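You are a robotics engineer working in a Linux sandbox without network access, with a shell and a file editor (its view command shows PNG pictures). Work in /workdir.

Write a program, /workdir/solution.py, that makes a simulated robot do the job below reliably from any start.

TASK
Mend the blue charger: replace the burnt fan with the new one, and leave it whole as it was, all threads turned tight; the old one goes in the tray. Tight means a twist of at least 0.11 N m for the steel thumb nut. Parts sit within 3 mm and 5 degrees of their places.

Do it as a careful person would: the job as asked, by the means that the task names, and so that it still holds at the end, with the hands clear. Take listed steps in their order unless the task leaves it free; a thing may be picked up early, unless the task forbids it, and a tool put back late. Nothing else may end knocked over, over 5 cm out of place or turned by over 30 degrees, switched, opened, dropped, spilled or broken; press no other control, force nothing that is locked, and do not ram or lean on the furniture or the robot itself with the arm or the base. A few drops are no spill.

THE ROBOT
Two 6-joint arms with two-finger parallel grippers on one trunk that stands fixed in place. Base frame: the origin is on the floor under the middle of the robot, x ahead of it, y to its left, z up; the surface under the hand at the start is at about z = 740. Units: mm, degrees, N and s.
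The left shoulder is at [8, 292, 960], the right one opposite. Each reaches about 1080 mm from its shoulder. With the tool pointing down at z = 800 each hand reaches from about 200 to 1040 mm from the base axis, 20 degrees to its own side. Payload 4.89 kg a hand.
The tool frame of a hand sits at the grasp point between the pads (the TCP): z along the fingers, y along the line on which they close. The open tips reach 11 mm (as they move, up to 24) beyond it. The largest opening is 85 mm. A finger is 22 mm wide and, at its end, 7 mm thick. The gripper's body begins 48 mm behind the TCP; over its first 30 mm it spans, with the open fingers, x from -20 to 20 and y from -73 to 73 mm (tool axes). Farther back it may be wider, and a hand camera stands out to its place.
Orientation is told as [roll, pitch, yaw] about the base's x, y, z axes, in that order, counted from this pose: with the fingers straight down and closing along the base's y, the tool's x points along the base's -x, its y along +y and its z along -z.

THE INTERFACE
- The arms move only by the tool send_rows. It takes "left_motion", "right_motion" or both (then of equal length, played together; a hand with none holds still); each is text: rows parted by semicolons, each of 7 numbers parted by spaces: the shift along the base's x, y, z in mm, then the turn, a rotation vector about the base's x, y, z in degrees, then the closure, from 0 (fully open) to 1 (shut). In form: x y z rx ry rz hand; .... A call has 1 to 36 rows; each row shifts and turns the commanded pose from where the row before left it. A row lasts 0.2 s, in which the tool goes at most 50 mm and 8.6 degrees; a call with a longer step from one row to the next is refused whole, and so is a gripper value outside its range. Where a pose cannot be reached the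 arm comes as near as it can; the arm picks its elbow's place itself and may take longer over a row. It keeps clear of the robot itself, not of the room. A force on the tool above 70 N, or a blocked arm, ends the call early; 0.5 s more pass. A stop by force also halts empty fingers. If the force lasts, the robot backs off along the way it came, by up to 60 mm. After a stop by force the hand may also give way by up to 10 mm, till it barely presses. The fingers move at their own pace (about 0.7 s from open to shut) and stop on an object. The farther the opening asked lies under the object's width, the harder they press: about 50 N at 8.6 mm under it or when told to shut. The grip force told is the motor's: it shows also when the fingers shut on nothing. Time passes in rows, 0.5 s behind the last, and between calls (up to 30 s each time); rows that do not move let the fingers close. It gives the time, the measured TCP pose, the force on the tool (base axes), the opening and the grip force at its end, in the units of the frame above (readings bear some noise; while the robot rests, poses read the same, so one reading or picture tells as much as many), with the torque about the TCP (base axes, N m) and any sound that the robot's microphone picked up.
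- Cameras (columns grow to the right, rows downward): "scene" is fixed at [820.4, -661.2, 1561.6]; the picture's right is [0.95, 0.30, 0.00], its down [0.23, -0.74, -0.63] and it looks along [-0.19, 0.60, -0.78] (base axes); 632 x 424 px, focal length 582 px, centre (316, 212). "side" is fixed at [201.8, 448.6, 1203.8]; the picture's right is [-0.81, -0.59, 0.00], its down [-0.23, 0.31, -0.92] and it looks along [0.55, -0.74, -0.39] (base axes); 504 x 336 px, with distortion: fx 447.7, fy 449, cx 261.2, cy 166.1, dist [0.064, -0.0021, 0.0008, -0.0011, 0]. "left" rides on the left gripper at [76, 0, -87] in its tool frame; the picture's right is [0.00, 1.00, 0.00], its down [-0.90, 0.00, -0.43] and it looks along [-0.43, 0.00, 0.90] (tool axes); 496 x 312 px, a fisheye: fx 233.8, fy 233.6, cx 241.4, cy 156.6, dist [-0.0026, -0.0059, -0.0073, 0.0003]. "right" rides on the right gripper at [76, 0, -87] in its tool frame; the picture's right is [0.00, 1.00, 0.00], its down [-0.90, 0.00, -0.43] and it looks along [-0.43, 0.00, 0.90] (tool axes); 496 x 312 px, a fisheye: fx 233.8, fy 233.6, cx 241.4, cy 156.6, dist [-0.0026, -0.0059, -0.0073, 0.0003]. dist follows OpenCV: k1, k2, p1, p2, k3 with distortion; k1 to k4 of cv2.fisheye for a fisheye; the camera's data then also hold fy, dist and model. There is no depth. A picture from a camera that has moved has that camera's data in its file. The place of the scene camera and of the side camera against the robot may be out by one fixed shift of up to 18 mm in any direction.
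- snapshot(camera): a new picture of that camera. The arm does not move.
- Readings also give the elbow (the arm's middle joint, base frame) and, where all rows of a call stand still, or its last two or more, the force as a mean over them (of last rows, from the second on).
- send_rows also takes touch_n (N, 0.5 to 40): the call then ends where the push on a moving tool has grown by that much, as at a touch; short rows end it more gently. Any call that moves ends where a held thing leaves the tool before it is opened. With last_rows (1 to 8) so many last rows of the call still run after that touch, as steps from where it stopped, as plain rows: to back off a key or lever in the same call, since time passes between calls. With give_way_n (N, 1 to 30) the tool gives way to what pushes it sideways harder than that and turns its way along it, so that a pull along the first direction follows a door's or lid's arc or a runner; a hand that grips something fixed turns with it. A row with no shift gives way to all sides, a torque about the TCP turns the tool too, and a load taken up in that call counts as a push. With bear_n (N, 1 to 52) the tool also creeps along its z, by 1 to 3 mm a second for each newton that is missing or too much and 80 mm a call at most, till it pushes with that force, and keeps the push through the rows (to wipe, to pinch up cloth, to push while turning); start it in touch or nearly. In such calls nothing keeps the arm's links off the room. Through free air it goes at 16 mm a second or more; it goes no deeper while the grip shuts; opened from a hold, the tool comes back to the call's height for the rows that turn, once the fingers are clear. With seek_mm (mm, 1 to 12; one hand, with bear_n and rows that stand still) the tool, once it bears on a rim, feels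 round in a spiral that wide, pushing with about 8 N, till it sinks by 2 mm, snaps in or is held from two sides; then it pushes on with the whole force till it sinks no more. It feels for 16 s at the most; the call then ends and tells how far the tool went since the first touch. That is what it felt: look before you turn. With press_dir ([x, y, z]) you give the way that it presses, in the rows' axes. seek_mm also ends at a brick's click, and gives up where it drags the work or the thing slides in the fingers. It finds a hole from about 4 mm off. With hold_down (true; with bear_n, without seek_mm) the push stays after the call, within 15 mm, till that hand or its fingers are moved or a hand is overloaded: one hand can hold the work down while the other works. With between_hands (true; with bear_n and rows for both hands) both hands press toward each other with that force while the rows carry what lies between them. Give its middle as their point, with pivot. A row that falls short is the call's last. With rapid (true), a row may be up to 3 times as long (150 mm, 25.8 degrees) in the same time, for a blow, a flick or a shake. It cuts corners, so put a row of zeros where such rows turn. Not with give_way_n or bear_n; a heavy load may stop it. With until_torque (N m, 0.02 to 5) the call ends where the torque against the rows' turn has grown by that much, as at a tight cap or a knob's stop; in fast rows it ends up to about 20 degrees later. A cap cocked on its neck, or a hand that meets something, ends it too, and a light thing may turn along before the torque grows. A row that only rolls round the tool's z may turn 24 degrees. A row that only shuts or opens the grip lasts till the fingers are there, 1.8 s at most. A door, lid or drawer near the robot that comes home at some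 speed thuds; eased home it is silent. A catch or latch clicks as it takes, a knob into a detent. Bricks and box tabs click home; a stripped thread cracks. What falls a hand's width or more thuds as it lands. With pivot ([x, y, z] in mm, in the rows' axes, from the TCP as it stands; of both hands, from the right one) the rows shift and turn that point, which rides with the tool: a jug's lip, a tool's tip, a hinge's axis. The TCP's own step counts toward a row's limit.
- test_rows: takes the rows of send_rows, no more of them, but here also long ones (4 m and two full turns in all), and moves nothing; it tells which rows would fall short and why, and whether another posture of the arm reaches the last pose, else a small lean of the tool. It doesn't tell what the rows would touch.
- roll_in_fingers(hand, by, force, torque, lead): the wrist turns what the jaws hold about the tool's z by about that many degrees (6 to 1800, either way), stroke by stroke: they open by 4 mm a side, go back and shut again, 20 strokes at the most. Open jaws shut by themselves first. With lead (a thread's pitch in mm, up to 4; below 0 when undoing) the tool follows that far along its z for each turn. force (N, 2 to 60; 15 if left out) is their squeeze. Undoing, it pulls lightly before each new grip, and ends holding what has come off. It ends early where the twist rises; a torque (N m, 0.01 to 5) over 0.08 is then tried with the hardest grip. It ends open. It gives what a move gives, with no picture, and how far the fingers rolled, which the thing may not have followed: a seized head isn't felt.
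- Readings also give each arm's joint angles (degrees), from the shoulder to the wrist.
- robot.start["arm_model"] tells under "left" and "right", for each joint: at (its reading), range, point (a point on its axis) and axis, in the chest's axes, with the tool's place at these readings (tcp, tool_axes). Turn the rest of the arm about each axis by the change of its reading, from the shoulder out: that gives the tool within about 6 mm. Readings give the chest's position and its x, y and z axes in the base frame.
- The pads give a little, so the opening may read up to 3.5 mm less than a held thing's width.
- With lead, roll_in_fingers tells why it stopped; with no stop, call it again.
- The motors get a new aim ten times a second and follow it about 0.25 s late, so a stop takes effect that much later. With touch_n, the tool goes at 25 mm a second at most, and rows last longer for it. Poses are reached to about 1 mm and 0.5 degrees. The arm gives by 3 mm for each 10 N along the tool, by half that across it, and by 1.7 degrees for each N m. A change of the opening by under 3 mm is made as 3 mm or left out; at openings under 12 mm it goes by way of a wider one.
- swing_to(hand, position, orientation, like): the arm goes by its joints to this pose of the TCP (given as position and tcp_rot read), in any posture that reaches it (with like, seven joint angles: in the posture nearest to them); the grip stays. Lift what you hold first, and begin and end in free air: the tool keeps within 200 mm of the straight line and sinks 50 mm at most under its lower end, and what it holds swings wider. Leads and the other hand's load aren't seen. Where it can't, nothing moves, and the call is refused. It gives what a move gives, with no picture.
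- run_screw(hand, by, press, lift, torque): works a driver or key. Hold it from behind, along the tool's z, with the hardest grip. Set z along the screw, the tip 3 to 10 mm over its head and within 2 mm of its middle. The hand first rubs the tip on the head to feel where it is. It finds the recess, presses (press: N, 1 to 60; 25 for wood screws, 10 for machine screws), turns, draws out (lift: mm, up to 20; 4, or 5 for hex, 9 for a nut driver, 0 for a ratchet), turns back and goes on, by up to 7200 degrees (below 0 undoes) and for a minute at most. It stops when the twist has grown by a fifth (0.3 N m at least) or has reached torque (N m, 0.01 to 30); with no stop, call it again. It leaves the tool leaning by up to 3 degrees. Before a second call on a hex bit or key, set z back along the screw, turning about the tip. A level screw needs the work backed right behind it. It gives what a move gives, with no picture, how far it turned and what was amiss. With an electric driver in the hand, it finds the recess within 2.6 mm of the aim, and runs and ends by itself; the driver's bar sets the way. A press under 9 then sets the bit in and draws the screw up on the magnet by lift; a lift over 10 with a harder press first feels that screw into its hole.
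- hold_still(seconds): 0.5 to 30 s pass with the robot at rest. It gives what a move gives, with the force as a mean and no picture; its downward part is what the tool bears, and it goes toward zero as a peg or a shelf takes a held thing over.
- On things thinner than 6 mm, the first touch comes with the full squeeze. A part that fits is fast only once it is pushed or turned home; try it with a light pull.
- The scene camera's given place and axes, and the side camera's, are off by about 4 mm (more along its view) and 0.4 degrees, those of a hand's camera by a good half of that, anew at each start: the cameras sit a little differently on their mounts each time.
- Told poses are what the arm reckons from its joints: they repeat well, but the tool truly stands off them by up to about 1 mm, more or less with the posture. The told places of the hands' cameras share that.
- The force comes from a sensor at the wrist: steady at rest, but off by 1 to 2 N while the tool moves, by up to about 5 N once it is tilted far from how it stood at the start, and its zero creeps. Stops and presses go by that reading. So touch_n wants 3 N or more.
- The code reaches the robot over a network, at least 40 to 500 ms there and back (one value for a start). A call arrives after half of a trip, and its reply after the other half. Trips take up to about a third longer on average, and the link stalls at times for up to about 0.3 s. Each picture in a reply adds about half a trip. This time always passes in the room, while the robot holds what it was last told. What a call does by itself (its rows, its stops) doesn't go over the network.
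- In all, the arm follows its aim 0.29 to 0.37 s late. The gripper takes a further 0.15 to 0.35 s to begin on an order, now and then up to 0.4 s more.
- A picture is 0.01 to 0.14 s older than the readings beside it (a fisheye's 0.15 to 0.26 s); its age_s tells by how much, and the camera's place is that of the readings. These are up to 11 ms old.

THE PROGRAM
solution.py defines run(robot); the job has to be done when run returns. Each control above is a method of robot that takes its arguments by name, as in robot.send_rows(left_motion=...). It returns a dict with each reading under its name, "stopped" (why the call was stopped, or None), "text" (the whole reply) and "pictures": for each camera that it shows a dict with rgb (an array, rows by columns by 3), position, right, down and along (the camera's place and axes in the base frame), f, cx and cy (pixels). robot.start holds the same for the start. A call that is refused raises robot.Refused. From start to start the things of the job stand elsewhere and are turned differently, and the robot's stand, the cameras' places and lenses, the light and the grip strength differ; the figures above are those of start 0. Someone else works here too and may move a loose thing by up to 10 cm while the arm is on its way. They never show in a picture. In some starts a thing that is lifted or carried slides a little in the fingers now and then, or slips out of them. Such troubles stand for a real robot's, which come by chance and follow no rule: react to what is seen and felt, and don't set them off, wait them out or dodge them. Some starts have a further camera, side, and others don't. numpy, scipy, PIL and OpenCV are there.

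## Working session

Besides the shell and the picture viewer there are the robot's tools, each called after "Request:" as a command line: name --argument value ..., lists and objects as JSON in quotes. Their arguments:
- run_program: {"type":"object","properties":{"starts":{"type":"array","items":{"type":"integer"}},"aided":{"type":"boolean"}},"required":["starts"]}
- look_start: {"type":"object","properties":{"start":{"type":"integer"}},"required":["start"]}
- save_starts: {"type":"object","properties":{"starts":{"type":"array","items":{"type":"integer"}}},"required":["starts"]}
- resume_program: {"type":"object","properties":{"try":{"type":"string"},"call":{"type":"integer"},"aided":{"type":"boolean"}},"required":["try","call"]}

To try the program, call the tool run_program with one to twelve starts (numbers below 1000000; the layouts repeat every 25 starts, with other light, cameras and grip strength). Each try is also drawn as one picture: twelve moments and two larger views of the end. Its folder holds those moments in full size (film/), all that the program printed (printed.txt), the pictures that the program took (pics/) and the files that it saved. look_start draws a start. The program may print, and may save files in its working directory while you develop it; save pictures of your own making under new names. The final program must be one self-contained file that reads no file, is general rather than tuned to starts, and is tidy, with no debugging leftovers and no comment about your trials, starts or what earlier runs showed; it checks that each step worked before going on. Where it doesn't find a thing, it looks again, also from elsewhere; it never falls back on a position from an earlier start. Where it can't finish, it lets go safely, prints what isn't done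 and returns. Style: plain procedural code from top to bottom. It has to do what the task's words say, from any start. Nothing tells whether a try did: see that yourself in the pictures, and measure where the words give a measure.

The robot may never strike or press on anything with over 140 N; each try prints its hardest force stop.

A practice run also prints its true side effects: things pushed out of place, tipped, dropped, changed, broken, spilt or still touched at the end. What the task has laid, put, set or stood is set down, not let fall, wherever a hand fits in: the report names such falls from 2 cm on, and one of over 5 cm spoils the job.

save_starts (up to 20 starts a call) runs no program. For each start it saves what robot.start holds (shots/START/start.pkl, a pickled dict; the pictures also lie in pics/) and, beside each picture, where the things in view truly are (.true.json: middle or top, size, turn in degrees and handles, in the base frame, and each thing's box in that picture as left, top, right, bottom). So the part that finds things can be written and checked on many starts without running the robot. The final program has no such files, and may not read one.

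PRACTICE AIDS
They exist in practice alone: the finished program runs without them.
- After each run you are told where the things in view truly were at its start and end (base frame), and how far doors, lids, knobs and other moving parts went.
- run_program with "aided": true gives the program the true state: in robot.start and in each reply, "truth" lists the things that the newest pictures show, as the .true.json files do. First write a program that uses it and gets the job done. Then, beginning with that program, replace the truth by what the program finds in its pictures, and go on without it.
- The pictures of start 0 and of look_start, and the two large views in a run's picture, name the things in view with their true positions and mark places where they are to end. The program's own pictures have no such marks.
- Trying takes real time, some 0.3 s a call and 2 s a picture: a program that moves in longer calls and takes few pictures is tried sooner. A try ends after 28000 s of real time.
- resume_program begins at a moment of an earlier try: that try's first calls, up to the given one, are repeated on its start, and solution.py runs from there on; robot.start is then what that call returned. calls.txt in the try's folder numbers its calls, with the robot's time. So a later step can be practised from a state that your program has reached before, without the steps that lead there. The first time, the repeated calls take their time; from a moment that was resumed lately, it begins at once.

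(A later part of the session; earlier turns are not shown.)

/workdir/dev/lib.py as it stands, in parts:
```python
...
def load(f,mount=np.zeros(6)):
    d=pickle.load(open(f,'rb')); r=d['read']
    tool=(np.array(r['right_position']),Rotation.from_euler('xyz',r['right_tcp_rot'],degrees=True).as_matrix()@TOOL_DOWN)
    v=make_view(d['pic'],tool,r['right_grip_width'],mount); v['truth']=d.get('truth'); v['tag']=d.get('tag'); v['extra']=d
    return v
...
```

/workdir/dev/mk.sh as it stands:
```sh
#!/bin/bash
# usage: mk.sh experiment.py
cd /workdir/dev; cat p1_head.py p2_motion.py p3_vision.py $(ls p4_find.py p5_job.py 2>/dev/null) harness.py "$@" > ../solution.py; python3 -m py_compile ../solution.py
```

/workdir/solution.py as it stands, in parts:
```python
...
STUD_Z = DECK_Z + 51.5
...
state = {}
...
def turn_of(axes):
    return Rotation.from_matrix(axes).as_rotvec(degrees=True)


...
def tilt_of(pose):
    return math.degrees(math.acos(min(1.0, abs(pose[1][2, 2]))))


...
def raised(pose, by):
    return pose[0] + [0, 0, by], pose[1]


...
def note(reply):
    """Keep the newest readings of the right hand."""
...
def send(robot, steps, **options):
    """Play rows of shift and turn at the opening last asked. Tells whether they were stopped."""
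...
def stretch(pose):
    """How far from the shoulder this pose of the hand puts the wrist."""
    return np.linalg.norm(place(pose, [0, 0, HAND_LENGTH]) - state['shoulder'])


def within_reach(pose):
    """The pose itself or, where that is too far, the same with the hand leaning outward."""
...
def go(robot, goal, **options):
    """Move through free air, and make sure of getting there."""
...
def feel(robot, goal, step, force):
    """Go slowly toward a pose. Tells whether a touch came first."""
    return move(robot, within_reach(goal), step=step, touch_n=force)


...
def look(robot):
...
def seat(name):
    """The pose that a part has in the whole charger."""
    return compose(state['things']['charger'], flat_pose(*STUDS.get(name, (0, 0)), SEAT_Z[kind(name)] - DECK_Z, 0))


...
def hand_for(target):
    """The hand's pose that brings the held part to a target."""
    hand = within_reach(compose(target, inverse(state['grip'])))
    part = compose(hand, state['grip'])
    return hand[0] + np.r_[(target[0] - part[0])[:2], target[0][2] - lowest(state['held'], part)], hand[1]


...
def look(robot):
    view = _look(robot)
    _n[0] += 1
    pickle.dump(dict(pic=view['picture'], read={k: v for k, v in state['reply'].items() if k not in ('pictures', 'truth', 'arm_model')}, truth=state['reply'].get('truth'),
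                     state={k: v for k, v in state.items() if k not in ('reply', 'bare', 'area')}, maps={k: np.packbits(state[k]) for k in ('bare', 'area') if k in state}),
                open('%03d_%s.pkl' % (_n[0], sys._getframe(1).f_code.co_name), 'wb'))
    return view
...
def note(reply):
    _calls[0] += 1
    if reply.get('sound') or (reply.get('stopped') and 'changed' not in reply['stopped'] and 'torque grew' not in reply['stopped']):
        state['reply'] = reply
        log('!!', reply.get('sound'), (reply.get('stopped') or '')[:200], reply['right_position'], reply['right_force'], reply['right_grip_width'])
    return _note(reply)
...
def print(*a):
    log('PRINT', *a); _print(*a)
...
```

```bash
cd /workdir/dev; cat p4_find.py; cat lib.py look.py
```

```text
# ---------------------------------------------------------------- colours
# How a thing looks from above: its colour, the height above its frame at which that shows, the yaws to try.

LOOKS = {
    'charger': ('blue', 0, range(0, 180, 5)),
    'tray': ('yellow', 13, range(0, 180, 5)),
    'new fan': ('black', 20, range(0, 90, 6)),
    'old fan': ('brown', 20, range(0, 90, 6)),
    'filter': ('pale', 8, range(0, 90, 6)),
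    'guard': ('pale', 7, range(0, 90, 6)),
    'nut': ('pale', 12, [0]),
}


def tones(rgb):
    """Lightness, coolness and greenness, on a scale where the light's colour only adds a constant."""
    red, green, blue = np.moveaxis(np.log(np.maximum(rgb, 0) + 4), -1, 0)
    return np.stack([green, blue - red, green - (red + blue) / 2], -1)


def ramp(value, low, high):
    return np.clip((value - low) / (high - low), 0, 1)


def colours(view, points):
    """How much each point of a grid looks like each colour, judged against the mat's."""
    light, cool, green = np.moveaxis(tones(sample(view['soft'], project(view, points))) - state['mat'], -1, 0)
    lit = ramp(light, -1.5, -1.1)
    hub = ramp(cool, 0.9, 1.2) * ramp(green, 0.02, 0.1)
    return {'mat': lit * ramp(np.hypot(cool, 2 * green), 0.26, 0.16),
            'blue': ramp(cool, 0.55, 0.8) * ramp(light, -2.0, -1.6),
            'yellow': ramp(cool, -0.4, -0.7) * ramp(green, 0.15, 0.3),
            'black': np.maximum(1 - lit, hub),
            'brown': ramp(light, -0.5, -0.9) * ramp(cool, 0.4, 0.2),
            'pale': lit * ramp(cool, 0.04, 0.24) * ramp(cool, 0.9, 0.7)}


def area_grid(z):
    return plane_grid(flat_pose(*AREA_MIDDLE, z, 0), AREA_HALF, CELL)


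def learn_mat(views):
    """The mat's colour is the commonest one in the middle of the work area."""
    points = plane_grid(flat_pose(*AREA_MIDDLE, MAT_Z, 0), 170, 4)
    seen = np.vstack([tones(sample(view['soft'], project(view, points)))[visible(view, points)] for view in views])
    seen = seen[(seen[:, 0] > math.log(45)) & (seen[:, 1] > -1) & (seen[:, 1] < 0.3)]
    if len(seen) < 200:
        raise Failed('the mat is not to be seen')
    tone = np.median(seen, 0)
    for width in (0.2, 0.12, 0.08):
        tone = np.median(seen[np.abs(seen[:, 1] - tone[1]) < width], 0)
    state['mat'] = tone


def map_mat(views):
    """Note where the mat is bare, where things can stand on it, and the foot of the board behind it."""
    points = area_grid(MAT_Z)
    like = np.max([colours(view, points)['mat'] * visible(view, points) for view in views], 0)
    patches = cv2.morphologyEx((like > 0.8).astype(np.uint8), cv2.MORPH_OPEN, np.ones((7, 7), np.uint8))
    _, labels, sizes, middles = cv2.connectedComponentsWithStats(patches, connectivity=4)
    off_middle = np.linalg.norm(middles * CELL - AREA_HALF, axis=1)
    bare = (patches > 0) & ((sizes[:, cv2.CC_STAT_AREA] > 1500) & (off_middle < 250))[labels]
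    if not bare.any():
        raise Failed('the mat is not to be seen')
    rows = bare.any(1)
    x, y = np.where(bare, points[..., 0], 0).max(1)[rows], points[rows, 0, 1]
    foot = least_squares(lambda line: line[0] + line[1] * y - x, [np.median(x), 0], loss='cauchy', f_scale=6).x
    outline = cv2.convexHull(cv2.findNonZero(bare.astype(np.uint8)))
    area = cv2.dilate(cv2.fillConvexPoly(np.zeros_like(patches), outline, 1), np.ones((25, 25), np.uint8)) > 0
    state.update(bare=bare, foot=foot, area=area & (points[..., 0] < foot[0] + foot[1] * points[..., 1]))


def search(view, name, z):
    """The place in a picture that looks most like this thing standing at height z: its pose and a score."""
    colour, top, yaws = LOOKS[kind(name)]
    half = np.array(BOXES[kind(name)][1][:2])
    points = area_grid(z + top)
    seen = visible(view, points)
    found = colours(view, points)
    like, mat = (found[colour] * seen).astype(np.float32), (found['mat'] * seen).astype(np.float32)
    for other, pose in state['things'].items():
        if other != name and LOOKS[kind(other)][0] == colour:
            like *= np.abs(local(pose, points)[..., :2]).max(-1) > BOXES[kind(other)][1][0] + 5
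    best = None, 0.0
    for yaw in yaws:
        patch = plane_grid(flat_pose(0, 0, 0, -yaw), CELL * math.ceil(np.linalg.norm(half + 16) / CELL), CELL)
        beyond = (np.abs(patch[..., :2]) - half).max(-1)
        inside = ramp(beyond, CELL / 2, -CELL / 2)
        around = ramp(beyond, 16, 16 - CELL) - inside
        inside, around = inside / inside.sum(), around / around.sum()
        stands_out, on_mat = (cv2.filter2D(image, -1, zone, borderType=cv2.BORDER_CONSTANT)
                              for image, zone in ((like, inside - around), (mat, around)))
        scores = stands_out * (0.3 + 0.7 * on_mat) * state['area']
        cell = np.unravel_index(scores.argmax(), scores.shape)
        if scores[cell] > best[1]:
            best = flat_pose(*points[cell][:2], z, yaw), float(scores[cell])
    return best


# ---------------------------------------------------------------- room for the hand

def stack_boxes(charger):
    """Boxes round what sits on the studs."""
    boxes = [(charger, (-31, -31, 0), (31, 31, SEAT_Z[name] + height(name) - DECK_Z - 1)) for name in state['stack'][-1:]]
    return boxes + [(charger, np.r_[STUDS[nut], 43] - (8, 8, 0), np.r_[STUDS[nut], 56] + (8, 8, 0)) for nut in state['nuts']]


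def clearance(hand, opening, spared=None):
    """The least distance from the hand's fingers, body and camera to the board and the things."""
    side = opening / 2
    outline = [(11, side + 8, -tip_reach(opening)), (12, side + 12, 5), (15, side + 27, 30), (20, 73, 48), (20, 35, 48)]
    outline = [(a * x, b * y, z) for x, y, z in outline for a in (-1, 1) for b in (-1, 1)]
    points = place(hand, outline + [(x, y, 62) for x in (-55, -80, -105) for y in (-28, 0, 28)])
    foot = state['foot'][0] + state['foot'][1] * points[:, 1]
    gaps = [(points[:, 2] - MAT_Z + BOARD_SLOPE * (foot - points[:, 0])).min() / math.hypot(1, BOARD_SLOPE)]
    boxes = [(pose, *BOXES[kind(name)]) for name, pose in state['things'].items() if name != spared]
    if 'charger' in state['things'] and spared != 'charger':
        boxes.append((state['things']['charger'], (-33, -33, 0), (33, 33, 58)))
    for pose, low, high in boxes:
        inside = local(pose, points)
        beyond = np.maximum(low - inside, inside - high)
        gaps.append((np.linalg.norm(np.maximum(beyond, 0), axis=1) + np.minimum(beyond.max(1), 0)).min())
    return min(gaps)


def merit(hand, opening, spared=None):
    """How well a pose suits the hand: room round it, easy reach, little turning, the wrist off its limits."""
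    spin, wrist = wrist_turn(hand)
    return (min(clearance(within_reach(hand), opening, spared), 25) - 0.3 * max(0, stretch(hand) - ARM_LENGTH)
            - 0.02 * abs(spin) - 100 * (abs(wrist) > WRIST_LIMIT + 5))


# ---------------------------------------------------------------- finding things

LOOKOUTS = ((635, -120), (835, -120), (700, -280), (700, 60), (850, -280), (850, 60), (560, -200), (560, 0))
SHIFTS, TWISTS = np.arange(-9, 9.1, 1.5), np.arange(-6, 6.1, 1.5)


def measure(view, name, guess):
    """The pose of a thing that stands near the guessed one, or None if it does not show there."""
    model = LOOSE_MODELS[kind(name)]
    boxes = stack_boxes(guess) if name == 'charger' else []
    ranges = [SHIFTS, SHIFTS, 0, 0, 0, 0 if kind(name) == 'nut' else TWISTS]
    pose, score = best_match(view, model, guess, ranges, boxes)
    if name == 'tray':
        pose, score = max((pose, score), best_match(view, model, turned(guess, 90), ranges), key=lambda match: match[1])
    if name == 'charger' and len(in_sight(view, LABEL, pose, boxes)) > 30:
        if best_match(view, LABEL, pose, [SHIFTS[4:-4], SHIFTS[4:-4], 0, 0, 0, 0], boxes)[1] < 0.55:
            pose, score = best_match(view, model, turned(guess, 180), ranges, boxes)
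    pose, share = fit_edges(view, model, pose, [2, 2, 0, 0, 0, 0 if kind(name) == 'nut' else 2], boxes)
    log('measure', name, pose, score, share)
    return pose if score > 0.68 and share > 0.3 else None


def viewpoint(name, yaw=None):
    """A pose of the hand that puts its camera over a thing."""
    pose = state['things'][name]

    def facing(angle):
        middle, beyond = pose[0], CAMERA_OFFSET - 25
        if name == 'charger':
            middle, beyond = place(pose, [-25 - 15 * math.cos(math.radians(angle - yaw_of(pose))), 0, 0]), CAMERA_OFFSET
        return flat_pose(*(middle + about_z(angle) @ [beyond, 0, 0])[:2], VIEW_Z, angle)

    if yaw is not None:
        return facing(yaw)
    return max((facing(yaw_of(pose) + angle) for angle in range(0, 360, 90)), key=lambda hand: merit(hand, FULLY_OPEN))


def confirm(robot, name, yaw):
    """Look at a thing from above, and follow it up if it stands elsewhere. Gives the last view, or None."""
    for _ in range(4):
        guess = state['things'][name]
        travel(robot, viewpoint(name, yaw))
        view = look(robot)
        pose = measure(view, name, guess)
        if pose is None:
            pose, score = search(view, name, DECK_Z if name == 'charger' else MAT_Z)
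            log('search', name, pose, score)
            if score < 0.15:
                return None
        elif apart(pose, guess) < 12 and abs(wrap(yaw_of(pose) - yaw_of(guess))) < 20:
            state['things'][name] = pose
            return view
        state['things'][name] = pose
    return None


def find(robot, name, yaw=None):
    """Find a thing: where it was last seen, else from one lookout after another. Gives a close view of it."""
    view = name in state['things'] and confirm(robot, name, yaw)
    for spot in LOOKOUTS:
        if view:
            break
        travel(robot, flat_pose(*spot, LOOKOUT_Z, 0))
        pose, score = search(look(robot), name, DECK_Z if name == 'charger' else MAT_Z)
        log('lookout', name, pose, score)
        if score > 0.2:
            state['things'][name] = pose
            view = confirm(robot, name, yaw)
    if not view:
        state['things'].pop(name, None)
        raise Failed('the %s is not to be found' % name)
    return view


def find_fan(robot, name):
    """Find a loose fan, and turn its pose so that x points to the plug that stands out on one side."""
    view = find(robot, name)
    for angle in (180, 90, 180, None):
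        sides = [turned(state['things'][name], quarter) for quarter in (0, 90, 180, 270)]
        contrast = []
        for side in sides:
            plug, left, right = (tones(sample(view['soft'], project(view, plane_grid(
                compose(side, flat_pose(36.5, y, 8, 0)), 1.5, 1)))).mean((0, 1)) * (0.5, 1, 2) for y in (0, 13, -13))
            contrast.append(min(np.linalg.norm(plug - left), np.linalg.norm(plug - right)))
        log('plug', np.array(contrast))
        second, first = np.sort(contrast)[-2:]
        if first > max(0.15, 2.5 * second):
            state['things'][name] = sides[np.argmax(contrast)]
            return
        if angle:
            view = find(robot, name, yaw_of(state['hand']) + angle)
    raise Failed('the plug of the %s is not to be seen' % name)


def fit_stack(view, top):
    """The charger's pose by its label and by this topmost part of its stack, and how well that part shows."""
    charger = state['things']['charger']
    nuts = stack_boxes(charger)[len(state['stack'][-1:]):]
    charger, _ = fit_edges(view, np.vstack([LABEL, STACK_MODELS[top]]), charger, [1.5, 1.5, 0, 0, 0, 1], nuts)
    _, score = best_match(view, STACK_MODELS[top], charger, [[-0.5, 0, 0.5], [-0.5, 0, 0.5], 0, 0, 0, 0], nuts)
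    log('stack', top, charger, score)
    return charger, score


def find_studs(robot, yaw):
    """Find the charger as finely as its studs need it, with the hand at this yaw."""
    view = find(robot, 'charger', yaw)
    charger, score = fit_stack(view, state['stack'][-1] if state['stack'] else None)
    if score < 0.5:
        raise Failed('the top of the charger does not look as it should')
    state['things']['charger'] = charger


def survey(robot):
    """Get to know the mat, and roughly where the charger, the tray and the new fan stand."""
    views = []
    for spot in LOOKOUTS[:2]:
        travel(robot, flat_pose(*spot, LOOKOUT_Z, 0))
        views.append(look(robot))
    learn_mat(views)
    map_mat(views)
    for name, z in (('charger', DECK_Z), ('tray', MAT_Z), ('new fan', MAT_Z)):
        pose, score = max((search(view, name, z) for view in views), key=lambda found: found[1])
        log('survey', name, pose, score)
        if score > 0.3:
            state['things'][name] = pose
        else:
            find(robot, name)


def fit_mount(views, charger):
    """The camera's mounting error and the charger's pose that best explain several views of it.

    The guard may sit a little off, and the arm may stand a little off its told pose in each view."""
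    model = np.vstack([LABEL, STACK_MODELS['guard']])
    matches = []
    for view in views:
        pose, _ = fit_edges(view, LOOSE_MODELS['charger'], charger, [5, 5, 0, 0, 0, 3], stack_boxes(charger), (8, 5, 3))
        pose, _ = fit_edges(view, model, pose, [2, 2, 3, 0.3, 0.3, 1], stack_boxes(pose))
        matches.append(match_edges(view, model, pose, 2, stack_boxes(pose)))
    spread = np.r_[2.5, 2.5, 4, 0.25, 0.25, 0.25, 50, 50, 50, 0.3, 0.3, 0.4, [0.3, 0.3, 0.3, 0.03, 0.03, 0.08] * len(views)]

    def shifted(pose, by):
        return nudged(pose, np.r_[by[:2], 0, 0, 0, by[2]])

    def pixels_off(x):
        case = shifted(charger, x[6:9])
        guard = shifted(case, x[9:12])
        parts = []
        for view, match, off in zip(views, matches, x[12:].reshape(-1, 6)):
            camera = mounted(view['picture'], x[:6])
            miss = np.where(match[0][:, 2] > 20, misses(camera, nudged(guard, off), match), misses(camera, nudged(case, off), match))
            parts.append(miss * np.clip(match[3] / 8, 0, 1))
        return np.concatenate(parts)

    x = least_squares(lambda x: np.r_[np.arcsinh(pixels_off(x) / 0.5), x / spread], np.zeros(len(spread)), max_nfev=12).x
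    log('fit', np.abs(x[12:].reshape(-1, 6)).max(0), math.sqrt(np.mean(pixels_off(x) ** 2)))
    agreed = math.sqrt(np.mean(pixels_off(x) ** 2)) < 0.8 and np.abs(x / spread).max() < 6
    return x[:6], shifted(charger, x[6:9]), agreed


def calibrate(robot):
    """Find how the camera sits on the hand, from pictures of the charger taken with the wrist turned."""
    for _ in range(3):
        find(robot, 'charger')
        charger, views = state['things']['charger'], []
        side = math.copysign(120, state['wrist'])
        for wrist, high in ((side, False), (side, True), (0, True), (0, False), (-side, False), (-side, True)):
            over = with_wrist(flat_pose(*charger[0][:2], 955 if high else 900, 0), wrist)
            go(robot, compose(over, flat_pose(0, 55 if high else -35, 0, 0)))
            views.append(look(robot))
        for _ in range(2):
            mount, charger, agreed = fit_mount(views, charger)
            views = [make_view(view['picture'], view['tool'], view['width'], mount) for view in views]
        log('mount', mount, charger, agreed)
        if agreed:
            state['mount'], state['things']['charger'] = mount, charger
            return
    raise Failed('the pictures of the charger do not agree')

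import pickle,glob,os
_d=os.path.dirname(os.path.abspath(__file__))
for f in ['p1_head.py','p2_motion.py','p3_vision.py','p4_find.py','p5_job.py']:
    if os.path.exists(_d+'/'+f): exec(compile(open(_d+'/'+f).read(),f,'exec'))
np.set_printoptions(precision=2,suppress=True,linewidth=200)
def load(f,mount=np.zeros(6)):
    d=pickle.load(open(f,'rb')); r=d['read']
    tool=(np.array(r['right_position']),Rotation.from_euler('xyz',r['right_tcp_rot'],degrees=True).as_matrix()@TOOL_DOWN)
    v=make_view(d['pic'],tool,r['right_grip_width'],mount); v['truth']=d.get('truth'); v['tag']=d.get('tag'); v['extra']=d
    return v
def draw(view,items,sc=3,box=None):
    im=cv2.resize((255*(view['rgb'][...,::-1]/255)**0.75).astype(np.uint8),None,fx=sc,fy=sc,interpolation=cv2.INTER_CUBIC)
    for model,pose,boxes in items:
        m=match_edges(view,model,pose,2,boxes)
        if not len(m[0]): continue
        e=misses(view,pose,m); uv=project(view,place(pose,m[0][:,:3]))
        for u,x,s in zip(uv,e,m[3]):
            cv2.circle(im,tuple(int(round(t)) for t in (u+0.5)*sc-0.5),1,(0,255,0) if abs(x)<0.8 and s>2 else (0,0,255),-1)
    if box: im=im[box[1]*sc:box[3]*sc,box[0]*sc:box[2]*sc]
    return np.ascontiguousarray(im)
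def sheet(ims,cols,out='/workdir/v/a.png'):
    ims=list(ims)
    while len(ims)%cols: ims.append(ims[0]*0)
    cv2.imwrite(out,np.vstack([np.hstack(ims[k:k+cols]) for k in range(0,len(ims),cols)]))
LOG=[]
def fmt(x):
    if isinstance(x,tuple) and len(x)==2 and hasattr(x[0],'shape'): return '(%.1f %.1f %.1f | %.1f)'%(*x[0],yaw_of(x))
    if isinstance(x,float): return '%.2f'%x
    return str(x)
def log(*a): LOG.append(a)
def last(): return ' '.join(fmt(x) for x in LOG[-1])
state.update(held=None,things={},stack=['old fan','filter','guard'],nuts=['nut 1','nut 2'],shoulder=np.array([60.,-420,960]))
def restore(f,mount=None):
    """load a picture saved by the job harness, with the state of that moment"""
    d=pickle.load(open(f,'rb')); state.update(d['state']); state['reply']=d['read']
    for k,m in d['maps'].items(): state[k]=np.unpackbits(m)[:361*361].reshape(361,361).astype(bool)
    v=load(f,state['mount'] if mount is None else mount)
    if state['held']:
        low, high = BOXES[kind(state['held'])]
        v['boxes'].append((compose(state['hand'], state['grip']), np.subtract(low, (4, 1, 5)), np.add(high, (4, 1, 1))))
    return v
def pic(run,start,n): return glob.glob('/workdir/runs/%03d_start%d/%03d_*.pkl'%(run,start,n))[0]
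from lib import *
import sys
# usage: look.py run start n n n ... ; crops round the hand unless -f
full='-f' in sys.argv; a=[x for x in sys.argv[1:] if x!='-f']
ims=[]
for x in a:
    r,s,n=map(int,x.split(':')); v=restore(pic(r,s,n)); im=draw(v,[],1 if full and len(a)>4 else 2 if full else 2,None if full else (121,50,361,290))
    cv2.putText(im,x,(5,20),0,0.6,(0,255,255),2); ims.append(im)
sheet(ims,3 if not full or len(a)>4 else 2)
```

```bash
cd /workdir/runs; grep -v 'stroke\|pull' 017_start109/log.txt | cut -c1-200 | awk '$1+0>330' | head -120
```

```text
 331s c150 p22 DONE 3
 333s c152 p23 measure charger (823.2 -26.5 798.0 | -47.7) 0.98 1.00
 333s c152 p23 stack filter (823.1 -27.0 798.0 | -48.1) 1.00
 337s c156 p24 measure charger (823.9 -26.7 798.0 | -47.7) 0.93 0.83
 354s c166 p24 park filter (607.5 190.0 742.0 | -45.0) 67.50
 356s c168 p25 grip filter (-0.5 0.1 -20.1 | 0.2) 0.00 1.00 1.00
 367s c172 p26 grip filter (-0.3 0.5 -20.0 | 0.2) 0.00 1.00 1.00
 367s c172 p26 down filter True (608.2 190.0 742.5 | -44.7) 742.36
 372s c174 p26 DONE 4
 374s c176 p27 measure charger (823.3 -26.2 798.0 | -47.8) 0.98 0.99
 374s c176 p27 stack old fan (823.3 -26.6 798.0 | -48.0) 1.00
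 378s c180 p28 measure charger (823.7 -26.7 798.0 | -47.7) 0.94 0.84
 397s c190 p29 measure tray (619.1 40.9 742.0 | 169.5) 0.91 1.00
 399s c192 p30 grip old fan (-0.1 0.2 -27.3 | 0.2) 0.00 1.00 1.00
 410s c196 p31 grip old fan (0.1 0.2 -27.0 | 0.1) 0.00 1.00 1.00
 410s c196 p31 down old fan True (613.9 41.6 746.3 | -10.9) 746.23
 415s c200 p32 measure tray (618.5 41.0 742.0 | 169.5) 0.90 1.00
 417s c202 p33 measure old fan (613.4 41.5 746.0 | -10.9) 0.96 0.95
 417s c202 p33 DONE 5
 420s c204 p34 measure new fan (577.1 -191.7 742.0 | 2.4) 0.81 0.87
 420s c204 p34 plug [0.36 0.02 0.01 0.03]
 428s c208 p35 measure new fan (573.8 -190.0 742.0 | 0.3) 0.20 0.29
 428s c208 p35 PRINT Mishap: the new fan has moved.
 433s c212 p36 measure new fan (571.2 -191.8 742.0 | -0.6) 0.07 0.26
 433s c212 p36 search new fan (577.5 -95.0 742.0 | 84.0) 0.71
 436s c214 p37 measure new fan (575.3 -95.8 742.0 | 82.6) 0.93 0.93
 436s c214 p37 plug [0.01 0.01 0.03 0.25]
 440s c218 p38 measure new fan (575.4 -96.0 742.0 | -7.4) 1.00 1.00
 458s c229 p39 measure charger (823.6 -26.1 798.0 | -47.7) 0.99 1.00
 458s c229 p39 stack None (823.6 -25.9 798.0 | -47.7) 1.00
 462s c232 p40 grip new fan (0.9 0.3 -27.8 | -0.1) 0.00 1.00 0.96
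 462s c232 p40 measure charger (823.6 -25.8 798.0 | -47.6) 0.99 0.99
 468s c234 p40 tips False 6.80
 476s c237 p41 home new fan True 0.53 0.00 1.00
 480s c241 p42 measure charger (823.5 -25.9 798.0 | -47.7) 0.98 0.99
 480s c241 p42 stack new fan (823.5 -25.4 798.0 | -47.4) 1.00
 480s c241 p42 DONE 6
 483s c243 p43 measure filter (606.8 190.1 742.0 | -44.5) 0.95 1.00
 487s c247 p44 measure filter (607.2 190.1 742.0 | -44.7) 0.95 1.00
 498s c253 p45 measure charger (823.7 -26.6 798.0 | -47.7) 0.99 1.00
 498s c253 p45 stack new fan (824.0 -26.5 798.0 | -47.5) 1.00
 501s c256 p46 grip filter (-0.0 -0.4 -20.9 | -0.3) 0.00 0.99 1.00
 501s c256 p46 measure charger (823.4 -26.1 798.0 | -47.7) 0.99 1.00
 511s c263 p46 tips True 1.50
 531s c264 p46 seek (821.6 -27.4 844.0 | -47.5)
 533s c266 p47 home filter True -0.15 0.00 0.64
 537s c270 p48 measure charger (822.5 -27.5 798.0 | -47.9) 0.98 0.97
 537s c270 p48 stack filter (821.6 -27.1 798.0 | -48.2) 1.00
 537s c270 p48 DONE 7
 540s c272 p49 measure guard (689.2 -164.6 742.0 | -45.1) 0.82 0.95
 544s c276 p50 measure guard (689.6 -164.8 742.0 | -45.0) 0.89 0.97
 554s c282 p51 measure charger (822.4 -27.4 798.0 | -47.9) 0.99 1.00
 554s c282 p51 stack filter (822.1 -27.4 798.0 | -48.1) 1.00
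 557s c285 p52 grip guard (-0.2 -0.1 -19.9 | -0.1) 0.00 1.00 1.00
 557s c285 p52 measure charger (822.3 -26.9 798.0 | -47.8) 0.99 0.99
 568s c292 p52 tips True 1.10
 586s c293 p52 seek (820.1 -28.9 853.5 | -44.7)
 588s c295 p53 home guard True 0.46 -1.00 0.21
 588s c295 p53 PRINT Mishap: the guard did not go home.
 591s c298 p54 measure charger (819.4 -28.0 798.0 | -44.6) 0.98 0.99
 591s c298 p54 stack filter (819.3 -28.3 798.0 | -44.8) 1.00
 594s c300 p54 !! None stopped in row 2 (right hand): the held thing left the tool; the commanded pose is now the measured one [820.2, -30.0, 888.0] [-0.3, -0.1, 0.6] 47.70
 594s c300 p54 PRINT Mishap: the hand met something on its way.
 595s c301 p54 PRINT Mishap: the guard slipped out of the fingers.
 598s c304 p55 measure charger (819.8 -27.9 798.0 | -44.8) 0.97 0.87
 598s c304 p55 stack guard (819.3 -27.0 798.0 | -44.5) 0.04
 601s c306 p56 measure guard (824.8 -28.5 742.0 | -1.0) 0.50 0.46
 601s c306 p56 search guard (817.5 -90.0 742.0 | 42.0) 0.25
 604s c308 p57 measure guard (823.4 -93.1 742.0 | 36.2) 0.21 0.33
 604s c308 p57 search guard (850.0 10.0 742.0 | 42.0) 0.21
 609s c310 p58 measure guard (850.0 2.8 742.0 | 45.7) 0.40 0.41
 609s c310 p58 search guard (537.5 260.0 742.0 | 0.0) 0.31
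 613s c312 p59 measure guard (531.2 261.0 742.0 | 0.3) 0.20 0.41
 613s c312 p59 search guard (860.0 272.5 742.0 | 48.0) 0.25
 617s c314 p60 lookout guard (527.5 275.0 742.0 | 0.0) 0.28
 621s c316 p61 measure guard (529.6 286.0 742.0 | 0.2) 0.21 0.47
 621s c316 p61 search guard (780.0 -230.0 742.0 | 66.0) 0.28
 625s c318 p62 measure guard (776.8 -223.1 742.0 | 70.8) 0.21 0.30
 625s c318 p62 search guard (887.5 57.5 742.0 | 6.0) 0.28
 633s c320 p63 measure guard (878.4 53.6 742.0 | 2.5) 0.12 0.33
 633s c320 p63 search guard (740.0 7.5 742.0 | 48.0) 0.29
 636s c322 p64 measure guard (743.8 4.1 742.0 | 43.3) 0.34 0.48
 636s c322 p64 search guard (592.5 272.5 742.0 | 18.0) 0.35
 641s c324 p65 lookout guard (667.5 267.5 742.0 | 60.0) 0.25
 646s c326 p66 measure guard (664.9 279.5 742.0 | 62.7) 0.24 0.35
 646s c326 p66 search guard (482.5 237.5 742.0 | 48.0) 0.33
 650s c328 p67 measure guard (485.7 243.9 742.0 | 47.2) 0.23 0.34
 650s c328 p67 search guard (525.0 282.5 742.0 | 0.0) 0.29
 654s c330 p68 measure guard (529.3 286.3 742.0 | 0.2) 0.23 0.41
 654s c330 p68 search guard (787.5 -230.0 742.0 | 66.0) 0.28
 659s c332 p69 measure guard (786.0 -234.2 742.0 | 64.1) 0.19 0.33
 659s c332 p69 search guard (885.0 57.5 742.0 | 6.0) 0.28
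 662s c334 p70 lookout guard (790.0 62.5 742.0 | 60.0) 0.30
 665s c336 p71 measure guard (789.0 51.8 742.0 | 54.4) 0.18 0.37
 665s c336 p71 search guard (767.5 5.0 742.0 | 42.0) 0.26
 668s c338 p72 measure guard (772.5 10.9 742.0 | 45.3) 0.43 0.36
 668s c338 p72 search guard (780.0 20.0 742.0 | 48.0) 0.27
 670s c340 p73 measure guard (782.4 17.7 742.0 | 45.3) 0.42 0.36
 670s c340 p73 search guard (927.5 -240.0 742.0 | 18.0) 0.27
 674s c342 p74 measure guard (931.3 -228.8 742.0 | 20.5) 0.18 0.36
 674s c342 p74 search guard (742.5 -252.5 742.0 | 0.0) 0.19
 678s c344 p75 lookout guard (785.0 25.0 742.0 | 48.0) 0.25
 681s c346 p76 measure guard (780.6 16.4 742.0 | 44.6) 0.40 0.40
 681s c346 p76 search guard (770.0 10.0 742.0 | 42.0) 0.27
 683s c348 p77 measure guard (771.8 9.6 742.0 | 44.7) 0.43 0.40
 683s c348 p77 search guard (862.5 -125.0 742.0 | 42.0) 0.27
 686s c350 p78 measure guard (869.3 -128.2 742.0 | 36.9) 0.13 0.29
 686s c350 p78 search guard (627.5 -250.0 742.0 | 84.0) 0.19
 689s c352 p79 measure guard (634.7 -259.6 742.0 | 78.6) 0.17 0.40
 689s c352 p79 search guard (812.5 80.0 742.0 | 42.0) 0.37
 692s c354 p80 lookout guard (820.0 262.5 742.0 | 42.0) 0.25
 696s c356 p81 measure guard (820.5 253.6 742.0 | 44.7) 0.09 0.28
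 696s c356 p81 search guard (752.5 270.0 742.0 | 30.0) 0.25
 699s c358 p82 measure guard (743.5 275.5 742.0 | 32.5) 0.17 0.33
 699s c358 p82 search guard (590.0 270.0 742.0 | 18.0) 0.30
 702s c360 p83 measure guard (592.0 269.0 742.0 | 22.4) 0.06 0.31
 702s c360 p83 search guard (532.5 285.0 742.0 | 0.0) 0.23
 705s c362 p84 measure guard (530.6 287.7 742.0 | 0.3) 0.23 0.41
 705s c362 p84 search guard (877.5 272.5 742.0 | 48.0) 0.25
 709s c364 p85 lookout guard (832.5 -95.0 742.0 | 42.0) 0.25
```

```bash
cd /workdir/runs; grep -v 'stroke\|pull' 017_start109/log.txt | cut -c1-200 | awk '$1+0<=330' | head -60; ls 017_start109 | head -20; echo; for s in 126 155 138 174 140; do echo == $s; grep 'mount\|fit \|tips\|seek\|home\|nut on\|tighten\|firm\|PRINT\|!!\|nut there' 017_start$s/log.txt | cut -c1-170; done
```

```text
   7s c5 p2 survey charger (820.0 -30.0 798.0 | 130.0) 0.46
   7s c5 p2 survey tray (617.5 40.0 742.0 | 170.0) 0.65
   7s c5 p2 survey new fan (575.0 -190.0 742.0 | 0.0) 0.46
  14s c7 p3 measure charger (821.7 -25.6 798.0 | -47.7) 0.99 1.00
  16s c9 p4 measure charger (821.7 -25.9 798.0 | -47.7) 0.98 1.00
  34s c21 p10 fit [0.19 0.21 0.45 0.01 0.   0.1 ] 0.23
  34s c21 p10 fit [0.2  0.21 0.46 0.01 0.01 0.1 ] 0.23
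  34s c21 p10 mount [ 1.48  1.16  0.29 -0.08 -0.05 -0.03] (823.4 -26.3 798.0 | -47.8) True
  44s c23 p11 measure charger (823.3 -26.3 798.0 | -47.7) 0.98 0.83
  44s c23 p11 stack guard (823.8 -26.3 798.0 | -47.6) 0.99
  49s c27 p12 measure charger (824.1 -25.5 798.0 | -47.2) 0.98 0.70
 151s c69 p12 park nut 1 (737.5 -97.5 742.0 | 45.0) 49.97
 155s c71 p13 grip nut 1 (-0.0 0.4 -26.4 | -0.0) 0.00 1.00 0.80
 166s c75 p14 grip nut 1 (-0.0 0.3 -26.1 | -0.0) 0.00 1.00 0.70
 166s c75 p14 down nut 1 True (737.2 -97.0 741.1 | 45.0) 741.10
 169s c77 p14 DONE 1
 175s c79 p15 measure charger (823.4 -26.1 798.0 | -47.7) 0.98 0.97
 175s c79 p15 stack guard (823.8 -26.0 798.0 | -47.6) 0.98
 180s c83 p16 measure charger (823.4 -26.9 798.0 | -47.9) 0.96 0.71
 278s c123 p16 park nut 2 (785.0 -150.0 742.0 | 60.0) 50.99
 282s c125 p17 grip nut 2 (-0.0 -0.3 -26.3 | -0.0) 0.00 1.00 0.50
 293s c129 p18 grip nut 2 (-0.0 0.1 -25.3 | -0.0) 0.00 1.00 0.55
 293s c129 p18 down nut 2 True (785.1 -150.5 741.2 | 59.9) 741.10
 296s c131 p18 DONE 2
 299s c133 p19 measure charger (823.4 -26.6 798.0 | -47.7) 0.98 1.00
 299s c133 p19 stack guard (823.7 -26.9 798.0 | -47.7) 0.97
 304s c137 p20 measure charger (824.0 -26.6 798.0 | -47.7) 0.94 0.82
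 314s c142 p20 park guard (690.0 -165.0 742.0 | -45.0) 62.50
 316s c144 p21 grip guard (0.0 0.1 -19.9 | -0.1) 0.00 1.00 1.00
 327s c148 p22 grip guard (-0.2 0.2 -20.2 | -0.1) 0.00 1.00 1.00
 327s c148 p22 down guard True (689.7 -164.9 742.8 | -45.1) 742.63
001_survey.pkl
002_survey.pkl
003_confirm.pkl
004_confirm.pkl
005_calibrate.pkl
006_calibrate.pkl
007_calibrate.pkl
008_calibrate.pkl
009_calibrate.pkl
010_calibrate.pkl
011_confirm.pkl
012_unscrew.pkl
013_measure_grip.pkl
014_measure_grip.pkl
015_confirm.pkl
016_unscrew.pkl
017_measure_grip.pkl
018_measure_grip.pkl
019_confirm.pkl
020_lift_off.pkl

== 126
  34s c21 p10 fit [0.19 0.17 0.19 0.01 0.01 0.05] 0.29
  34s c21 p10 fit [0.2  0.18 0.2  0.01 0.01 0.06] 0.29
  34s c21 p10 mount [ 0.7   3.11 -1.01 -0.22  0.06  0.08] (657.1 -104.9 798.0 | -97.5) True
 427s c210 p37 tips False 7.50
 434s c213 p38 home new fan True -0.17 0.00 1.00
 472s c240 p43 tips False 7.40
 477s c243 p44 home filter True -0.54 -0.50 1.00
 519s c274 p49 tips False 7.10
 523s c277 p50 home guard True 0.67 0.00 0.97
 566s c308 p55 tips True 1.70
 572s c310 p56 !! None stopped in row 2 (right hand): it sank and bears again, or is held from two sides; the commanded pose is now the measured one [635.2, -78.2, 871.5]
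 572s c310 p56 seek (635.2 -78.2 871.5 | -175.5)
 572s c311 p57 nut on True 847.23
 678s c354 p57 tighten False 100.10
 688s c360 p57 firm False 15.40
 699s c364 p57 tighten True 45.60
 707s c370 p57 firm True 0.90
 746s c396 p61 tips True 4.20
 746s c398 p63 nut on True 846.06
 847s c439 p63 tighten True 38.70
 854s c444 p63 firm True 3.40
 862s c451 p65 nut there nut 1 (-25.0 -25.0 43.0 | 0.0) 1.00
 863s c453 p66 nut there nut 2 (25.7 24.3 43.0 | 0.0) 1.00
 868s c457 p68 PRINT Done: the new fan is in, both nuts are tight and the burnt fan is in the tray.
== 155
  30s c21 p10 fit [0.43 0.68 0.43 0.01 0.01 0.11] 0.26
  30s c21 p10 fit [0.43 0.69 0.43 0.01 0.01 0.11] 0.25
  30s c21 p10 mount [ 0.72 -1.36  0.46 -0.49 -0.09  0.08] (846.5 -6.1 798.0 | -78.1) True
 422s c229 p38 tips False 7.20
 430s c232 p39 home new fan True -0.01 0.00 1.00
 469s c258 p44 tips False 7.30
 474s c261 p45 home filter True 0.42 0.00 1.00
 509s c287 p50 tips False 6.70
 512s c290 p51 home guard True 0.62 0.50 0.97
 548s c317 p56 tips True -1.90
 555s c319 p57 !! None stopped in row 2 (right hand): it sank and bears again, or is held from two sides; the commanded pose is now the measured one [818.3, 13.4, 871.8] 
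 555s c319 p57 seek (818.3 13.4 871.8 | -174.2)
 555s c320 p58 nut on True 847.70
 651s c361 p58 tighten True 27.50
 656s c365 p58 firm True 0.40
 690s c391 p62 tips True -0.90
 697s c393 p63 !! None stopped in row 2 (right hand): it sank and bears again, or is held from two sides; the commanded pose is now the measured one [877.0, -25.2, 871.4]
 697s c393 p63 seek (877.0 -25.2 871.4 | -177.7)
 697s c394 p64 nut on True 846.95
 796s c438 p64 tighten True 33.50
 801s c442 p64 firm True 0.50
 810s c449 p66 nut there nut 1 (-25.7 -24.3 43.0 | 0.0) 1.00
 812s c451 p67 nut there nut 2 (24.3 25.7 43.0 | 0.0) 1.00
 816s c455 p69 PRINT Done: the new fan is in, both nuts are tight and the burnt fan is in the tray.
== 138
  31s c21 p10 fit [0.34 0.33 0.21 0.02 0.01 0.07] 0.30
  31s c21 p10 fit [0.34 0.33 0.21 0.02 0.01 0.07] 0.30
  31s c21 p10 mount [ 1.43  2.66 -0.78  0.11  0.2  -0.24] (681.0 -77.2 798.0 | -119.0) True
 407s c204 p37 tips False 7.00
 414s c207 p38 home new fan True 0.23 0.00 1.00
 448s c233 p43 tips False 7.00
 452s c236 p44 home filter True 0.05 0.00 1.00
 488s c264 p49 tips False 6.80
 492s c267 p50 home guard True 0.04 0.50 0.96
 524s c292 p55 tips True 2.20
 524s c294 p57 nut on True 846.96
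 618s c331 p57 tighten True 30.10
 624s c336 p57 firm True 0.40
 658s c360 p61 tips True 3.30
 658s c362 p63 nut on True 845.92
 756s c401 p63 tighten True 44.70
 762s c405 p63 firm True 1.60
 770s c412 p65 nut there nut 1 (-25.7 -25.0 43.0 | -0.0) 0.99
 771s c414 p66 nut there nut 2 (25.0 25.7 42.5 | -0.0) 0.99
 775s c418 p68 PRINT Done: the new fan is in, both nuts are tight and the burnt fan is in the tray.
== 174
  33s c21 p10 fit [0.25 0.47 0.42 0.01 0.01 0.06] 0.24
  33s c21 p10 fit [0.25 0.46 0.44 0.01 0.01 0.07] 0.25
  33s c21 p10 mount [ 1.88 -2.13 -4.14 -0.23  0.32 -0.  ] (713.4 -153.8 798.0 | -104.5) True
 441s c221 p37 tips False 6.90
 448s c224 p38 home new fan True 0.33 0.00 1.00
 478s c248 p43 tips True 1.50
 497s c249 p43 seek (712.3 -155.0 844.4 | 75.3)
 498s c251 p44 home filter True 0.15 -0.50 1.00
 532s c277 p49 tips False 6.80
 535s c280 p50 home guard True 0.90 0.00 0.97
 577s c310 p55 tips True 3.80
 577s c312 p57 nut on True 845.45
 674s c344 p57 tighten False 99.90
 682s c349 p57 firm True 0.80
 722s c375 p61 tips True 3.00
 722s c377 p63 nut on True 846.42
 836s c423 p63 tighten True 88.50
 842s c428 p63 firm True 0.30
 850s c435 p65 nut there nut 1 (-25.0 -25.0 43.0 | 0.0) 0.99
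 852s c437 p66 nut there nut 2 (25.0 25.7 43.0 | 0.0) 1.00
 856s c441 p68 PRINT Done: the new fan is in, both nuts are tight and the burnt fan is in the tray.
== 140
  37s c21 p10 fit [0.46 0.49 0.38 0.01 0.01 0.09] 0.25
  37s c21 p10 fit [0.45 0.47 0.33 0.01 0.01 0.08] 0.24
  37s c21 p10 mount [-1.24  1.79 -1.38 -0.24  0.05 -0.01] (882.3 -64.8 798.0 | -123.3) True
 464s c218 p37 tips False 7.30
 472s c221 p38 home new fan True -0.26 0.00 1.00
 515s c250 p43 tips True 0.90
 534s c251 p43 seek (877.4 -68.7 843.7 | 149.5)
 536s c253 p44 home filter True 0.94 -2.00 0.35
 536s c253 p44 PRINT Mishap: the filter did not go home.
 553s c265 p46 tips False 6.10
 558s c268 p47 home filter True 0.35 0.00 1.00
 604s c299 p52 tips False 7.10
 608s c302 p53 home guard True 0.47 0.00 0.99
 642s c323 p58 tips True -1.60
 650s c325 p59 !! None stopped in row 2 (right hand): it sank and bears again, or is held from two sides; the commanded pose is now the measured one [869.4, -33.7, 871.0]
 650s c325 p59 seek (869.4 -33.7 871.0 | -178.0)
 650s c326 p60 nut on True 847.52
 750s c364 p60 tighten True 28.30
 756s c368 p60 firm True 0.40
 793s c393 p64 tips True 2.00
 800s c395 p65 !! None stopped in row 2 (right hand): it sank and bears again, or is held from two sides; the commanded pose is now the measured one [885.6, -103.9, 871.0
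 800s c395 p65 seek (885.6 -103.9 871.0 | 177.1)
 800s c396 p66 nut on True 847.74
 915s c442 p66 tighten True 31.20
 923s c448 p66 firm True 0.30
 934s c455 p68 nut there nut 1 (-25.7 -24.3 43.5 | 0.0) 0.97
 936s c457 p69 nut there nut 2 (25.0 25.0 43.0 | 0.0) 0.99
 941s c461 p71 PRINT Done: the new fan is in, both nuts are tight and the burnt fan is in the tray.
```

```bash
cd /workdir/runs; ls 017_start109 | tail -8; grep -n '' 017_start109/calls.txt | sed -n 255,302p | cut -c1-260
```

```text
116_confirm.pkl
calls.txt
film
film.png
log.txt
pics
printed.txt
solution.py
255:255 500.8 s send_rows
256:256 501.0 s snapshot
257:257 502.8 s send_rows
258:258 504.0 s send_rows
259:259 505.2 s send_rows
260:260 506.5 s send_rows
261:261 507.7 s send_rows
262:262 508.9 s send_rows
263:263 511.4 s send_rows
264:264 530.6 s send_rows
265:265 532.6 s send_rows
266:266 532.8 s snapshot
267:267 534.1 s send_rows
268:268 535.6 s send_rows
269:269 536.9 s send_rows
270:270 537.1 s snapshot
271:271 539.5 s send_rows
272:272 539.7 s snapshot
273:273 541.0 s send_rows
274:274 542.2 s send_rows
275:275 543.8 s send_rows
276:276 544.1 s snapshot
277:277 545.5 s send_rows
278:278 547.8 s send_rows
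279:279 550.0 s send_rows
280:280 551.9 s send_rows
281:281 554.2 s send_rows
282:282 554.5 s snapshot
283:283 555.7 s send_rows
284:284 557.0 s send_rows
285:285 557.2 s snapshot
286:286 559.1 s send_rows
287:287 560.3 s send_rows
288:288 561.6 s send_rows
289:289 562.8 s send_rows
290:290 564.0 s send_rows
291:291 565.3 s send_rows
292:292 567.6 s send_rows
293:293 585.8 s send_rows
294:294 587.6 s send_rows
295:295 587.8 s snapshot
296:296 589.2 s send_rows
297:297 590.6 s send_rows
298:298 590.8 s snapshot
299:299 592.3 s send_rows
300:300 593.8 s send_rows
301:301 595.4 s send_rows
302:302 597.2 s send_rows
```

```bash
cd /workdir/dev; python3 look.py 17:109:40 17:109:46 17:109:47 17:109:52 17:109:53 17:109:55
```

```text
(no output)
```

View /workdir/v/a.png

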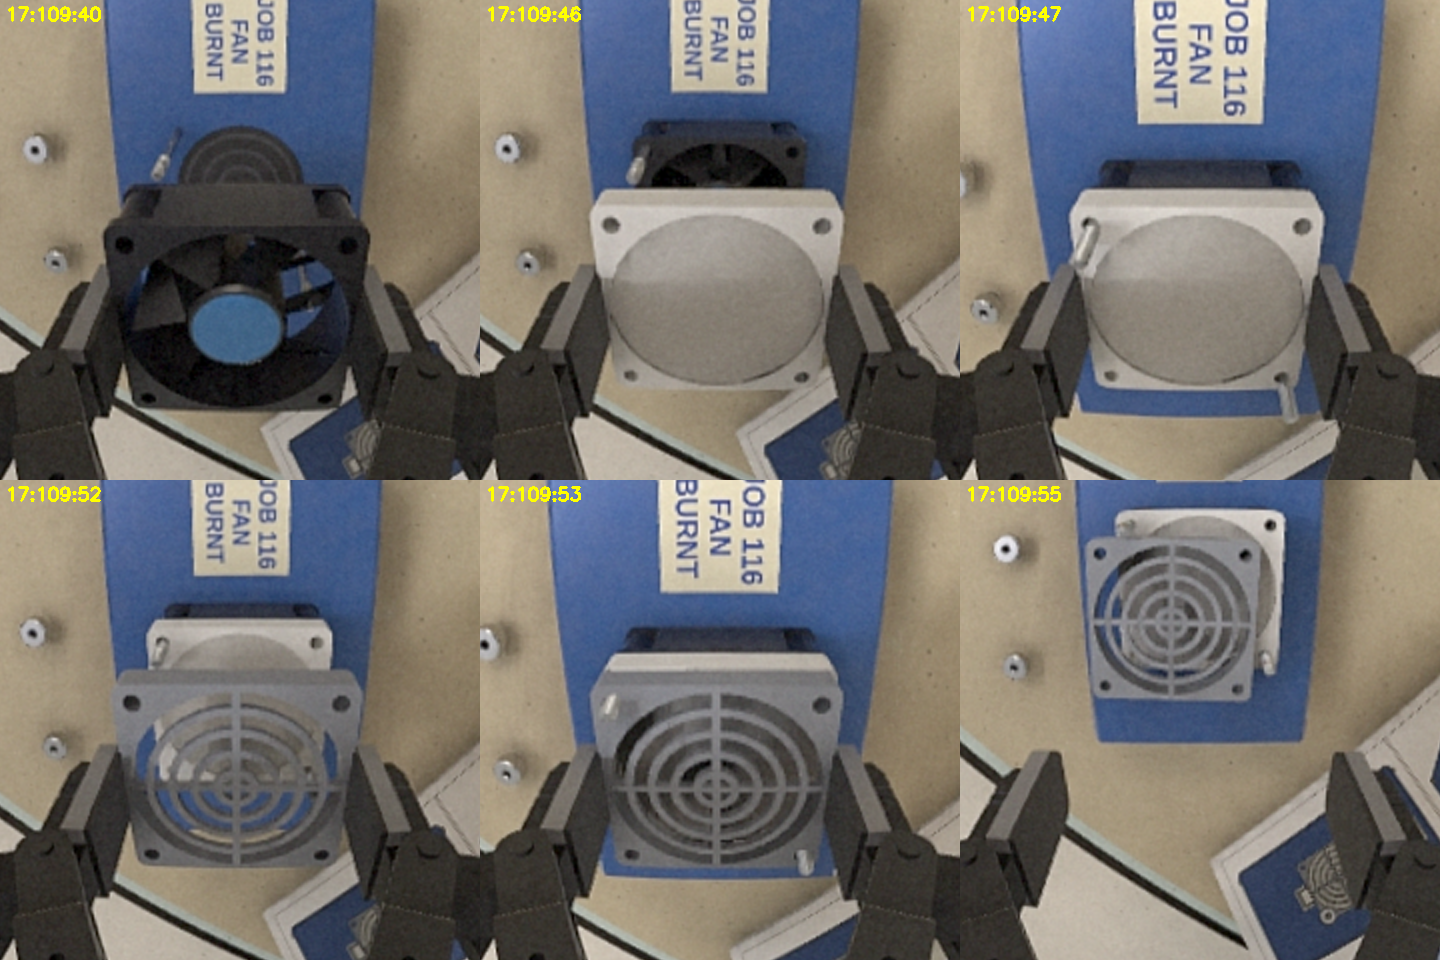

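```bash
cd /workdir/dev; cat > mkres.py <<'EOF'
import sys,pickle,base64,glob,subprocess,zlib
# usage: mkres.py run start picture body.py  -> solution.py that restores the state of that picture and runs body(robot)
r,s,n=map(int,sys.argv[1:4])
d=pickle.load(open(glob.glob('/workdir/runs/%03d_start%d/%03d_*.pkl'%(r,s,n))[0],'rb'))
blob=base64.b64encode(zlib.compress(pickle.dumps(dict(state=d['state'],read=d['read'],maps=d['maps'])))).decode()
open('/tmp/exp.py','w').write('''
import base64, zlib
def run(robot):
    d = pickle.loads(zlib.decompress(base64.b64decode(%r)))
    state.clear(); state.update(d['state']); state['reply'] = d['read']
    for k, m in d['maps'].items(): state[k] = np.unpackbits(m)[:361*361].reshape(361, 361).astype(bool)
    body(robot)
'''%blob+open(sys.argv[4]).read())
subprocess.run(['./mk.sh','/tmp/exp.py'])
EOF
cat > e1.py <<'EOF'
def body(robot):
    name='filter'
    target=seat(name); over = raised(target, STUD_Z + 4.5 - target[0][2])
    goal=within_reach(hand_for(over))
    def show(tag):
        miss = np.r_[goal[0] - state['hand'][0], turn_of(goal[1] @ state['hand'][1].T)]
        print(tag, 'miss', miss, 'aim-goal', state['aim'][0]-goal[0], turn_of(state['aim'][1]@goal[1].T), 'F', state['reply']['right_force'], state['reply']['right_ft_torque'], state['reply']['right_joint angles'])
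    print('stretch', stretch(goal), tilt_of(goal))
    go(robot, goal); show('go')
    for _ in range(5):
        miss = np.r_[goal[0] - state['hand'][0], turn_of(goal[1] @ state['hand'][1].T)]
        send(robot, [0.6 * miss, np.zeros(6)]); show('settle')
    look(robot)
    touched = feel(robot, raised(state['aim'], -4.5 - 7), 1.2, 3); show('feel %s'%touched)
    print(state['reply']['text'])
    look(robot)
    note(robot.hold_still(seconds=1)); show('still')
    send(robot, [np.zeros(6)] * 2, bear_n=8, seek_mm=3); show('seek')
    print(state['reply']['text'])
    look(robot)
EOF
python3 mkres.py 17 109 46 e1.py
```

```text
(no output)
```

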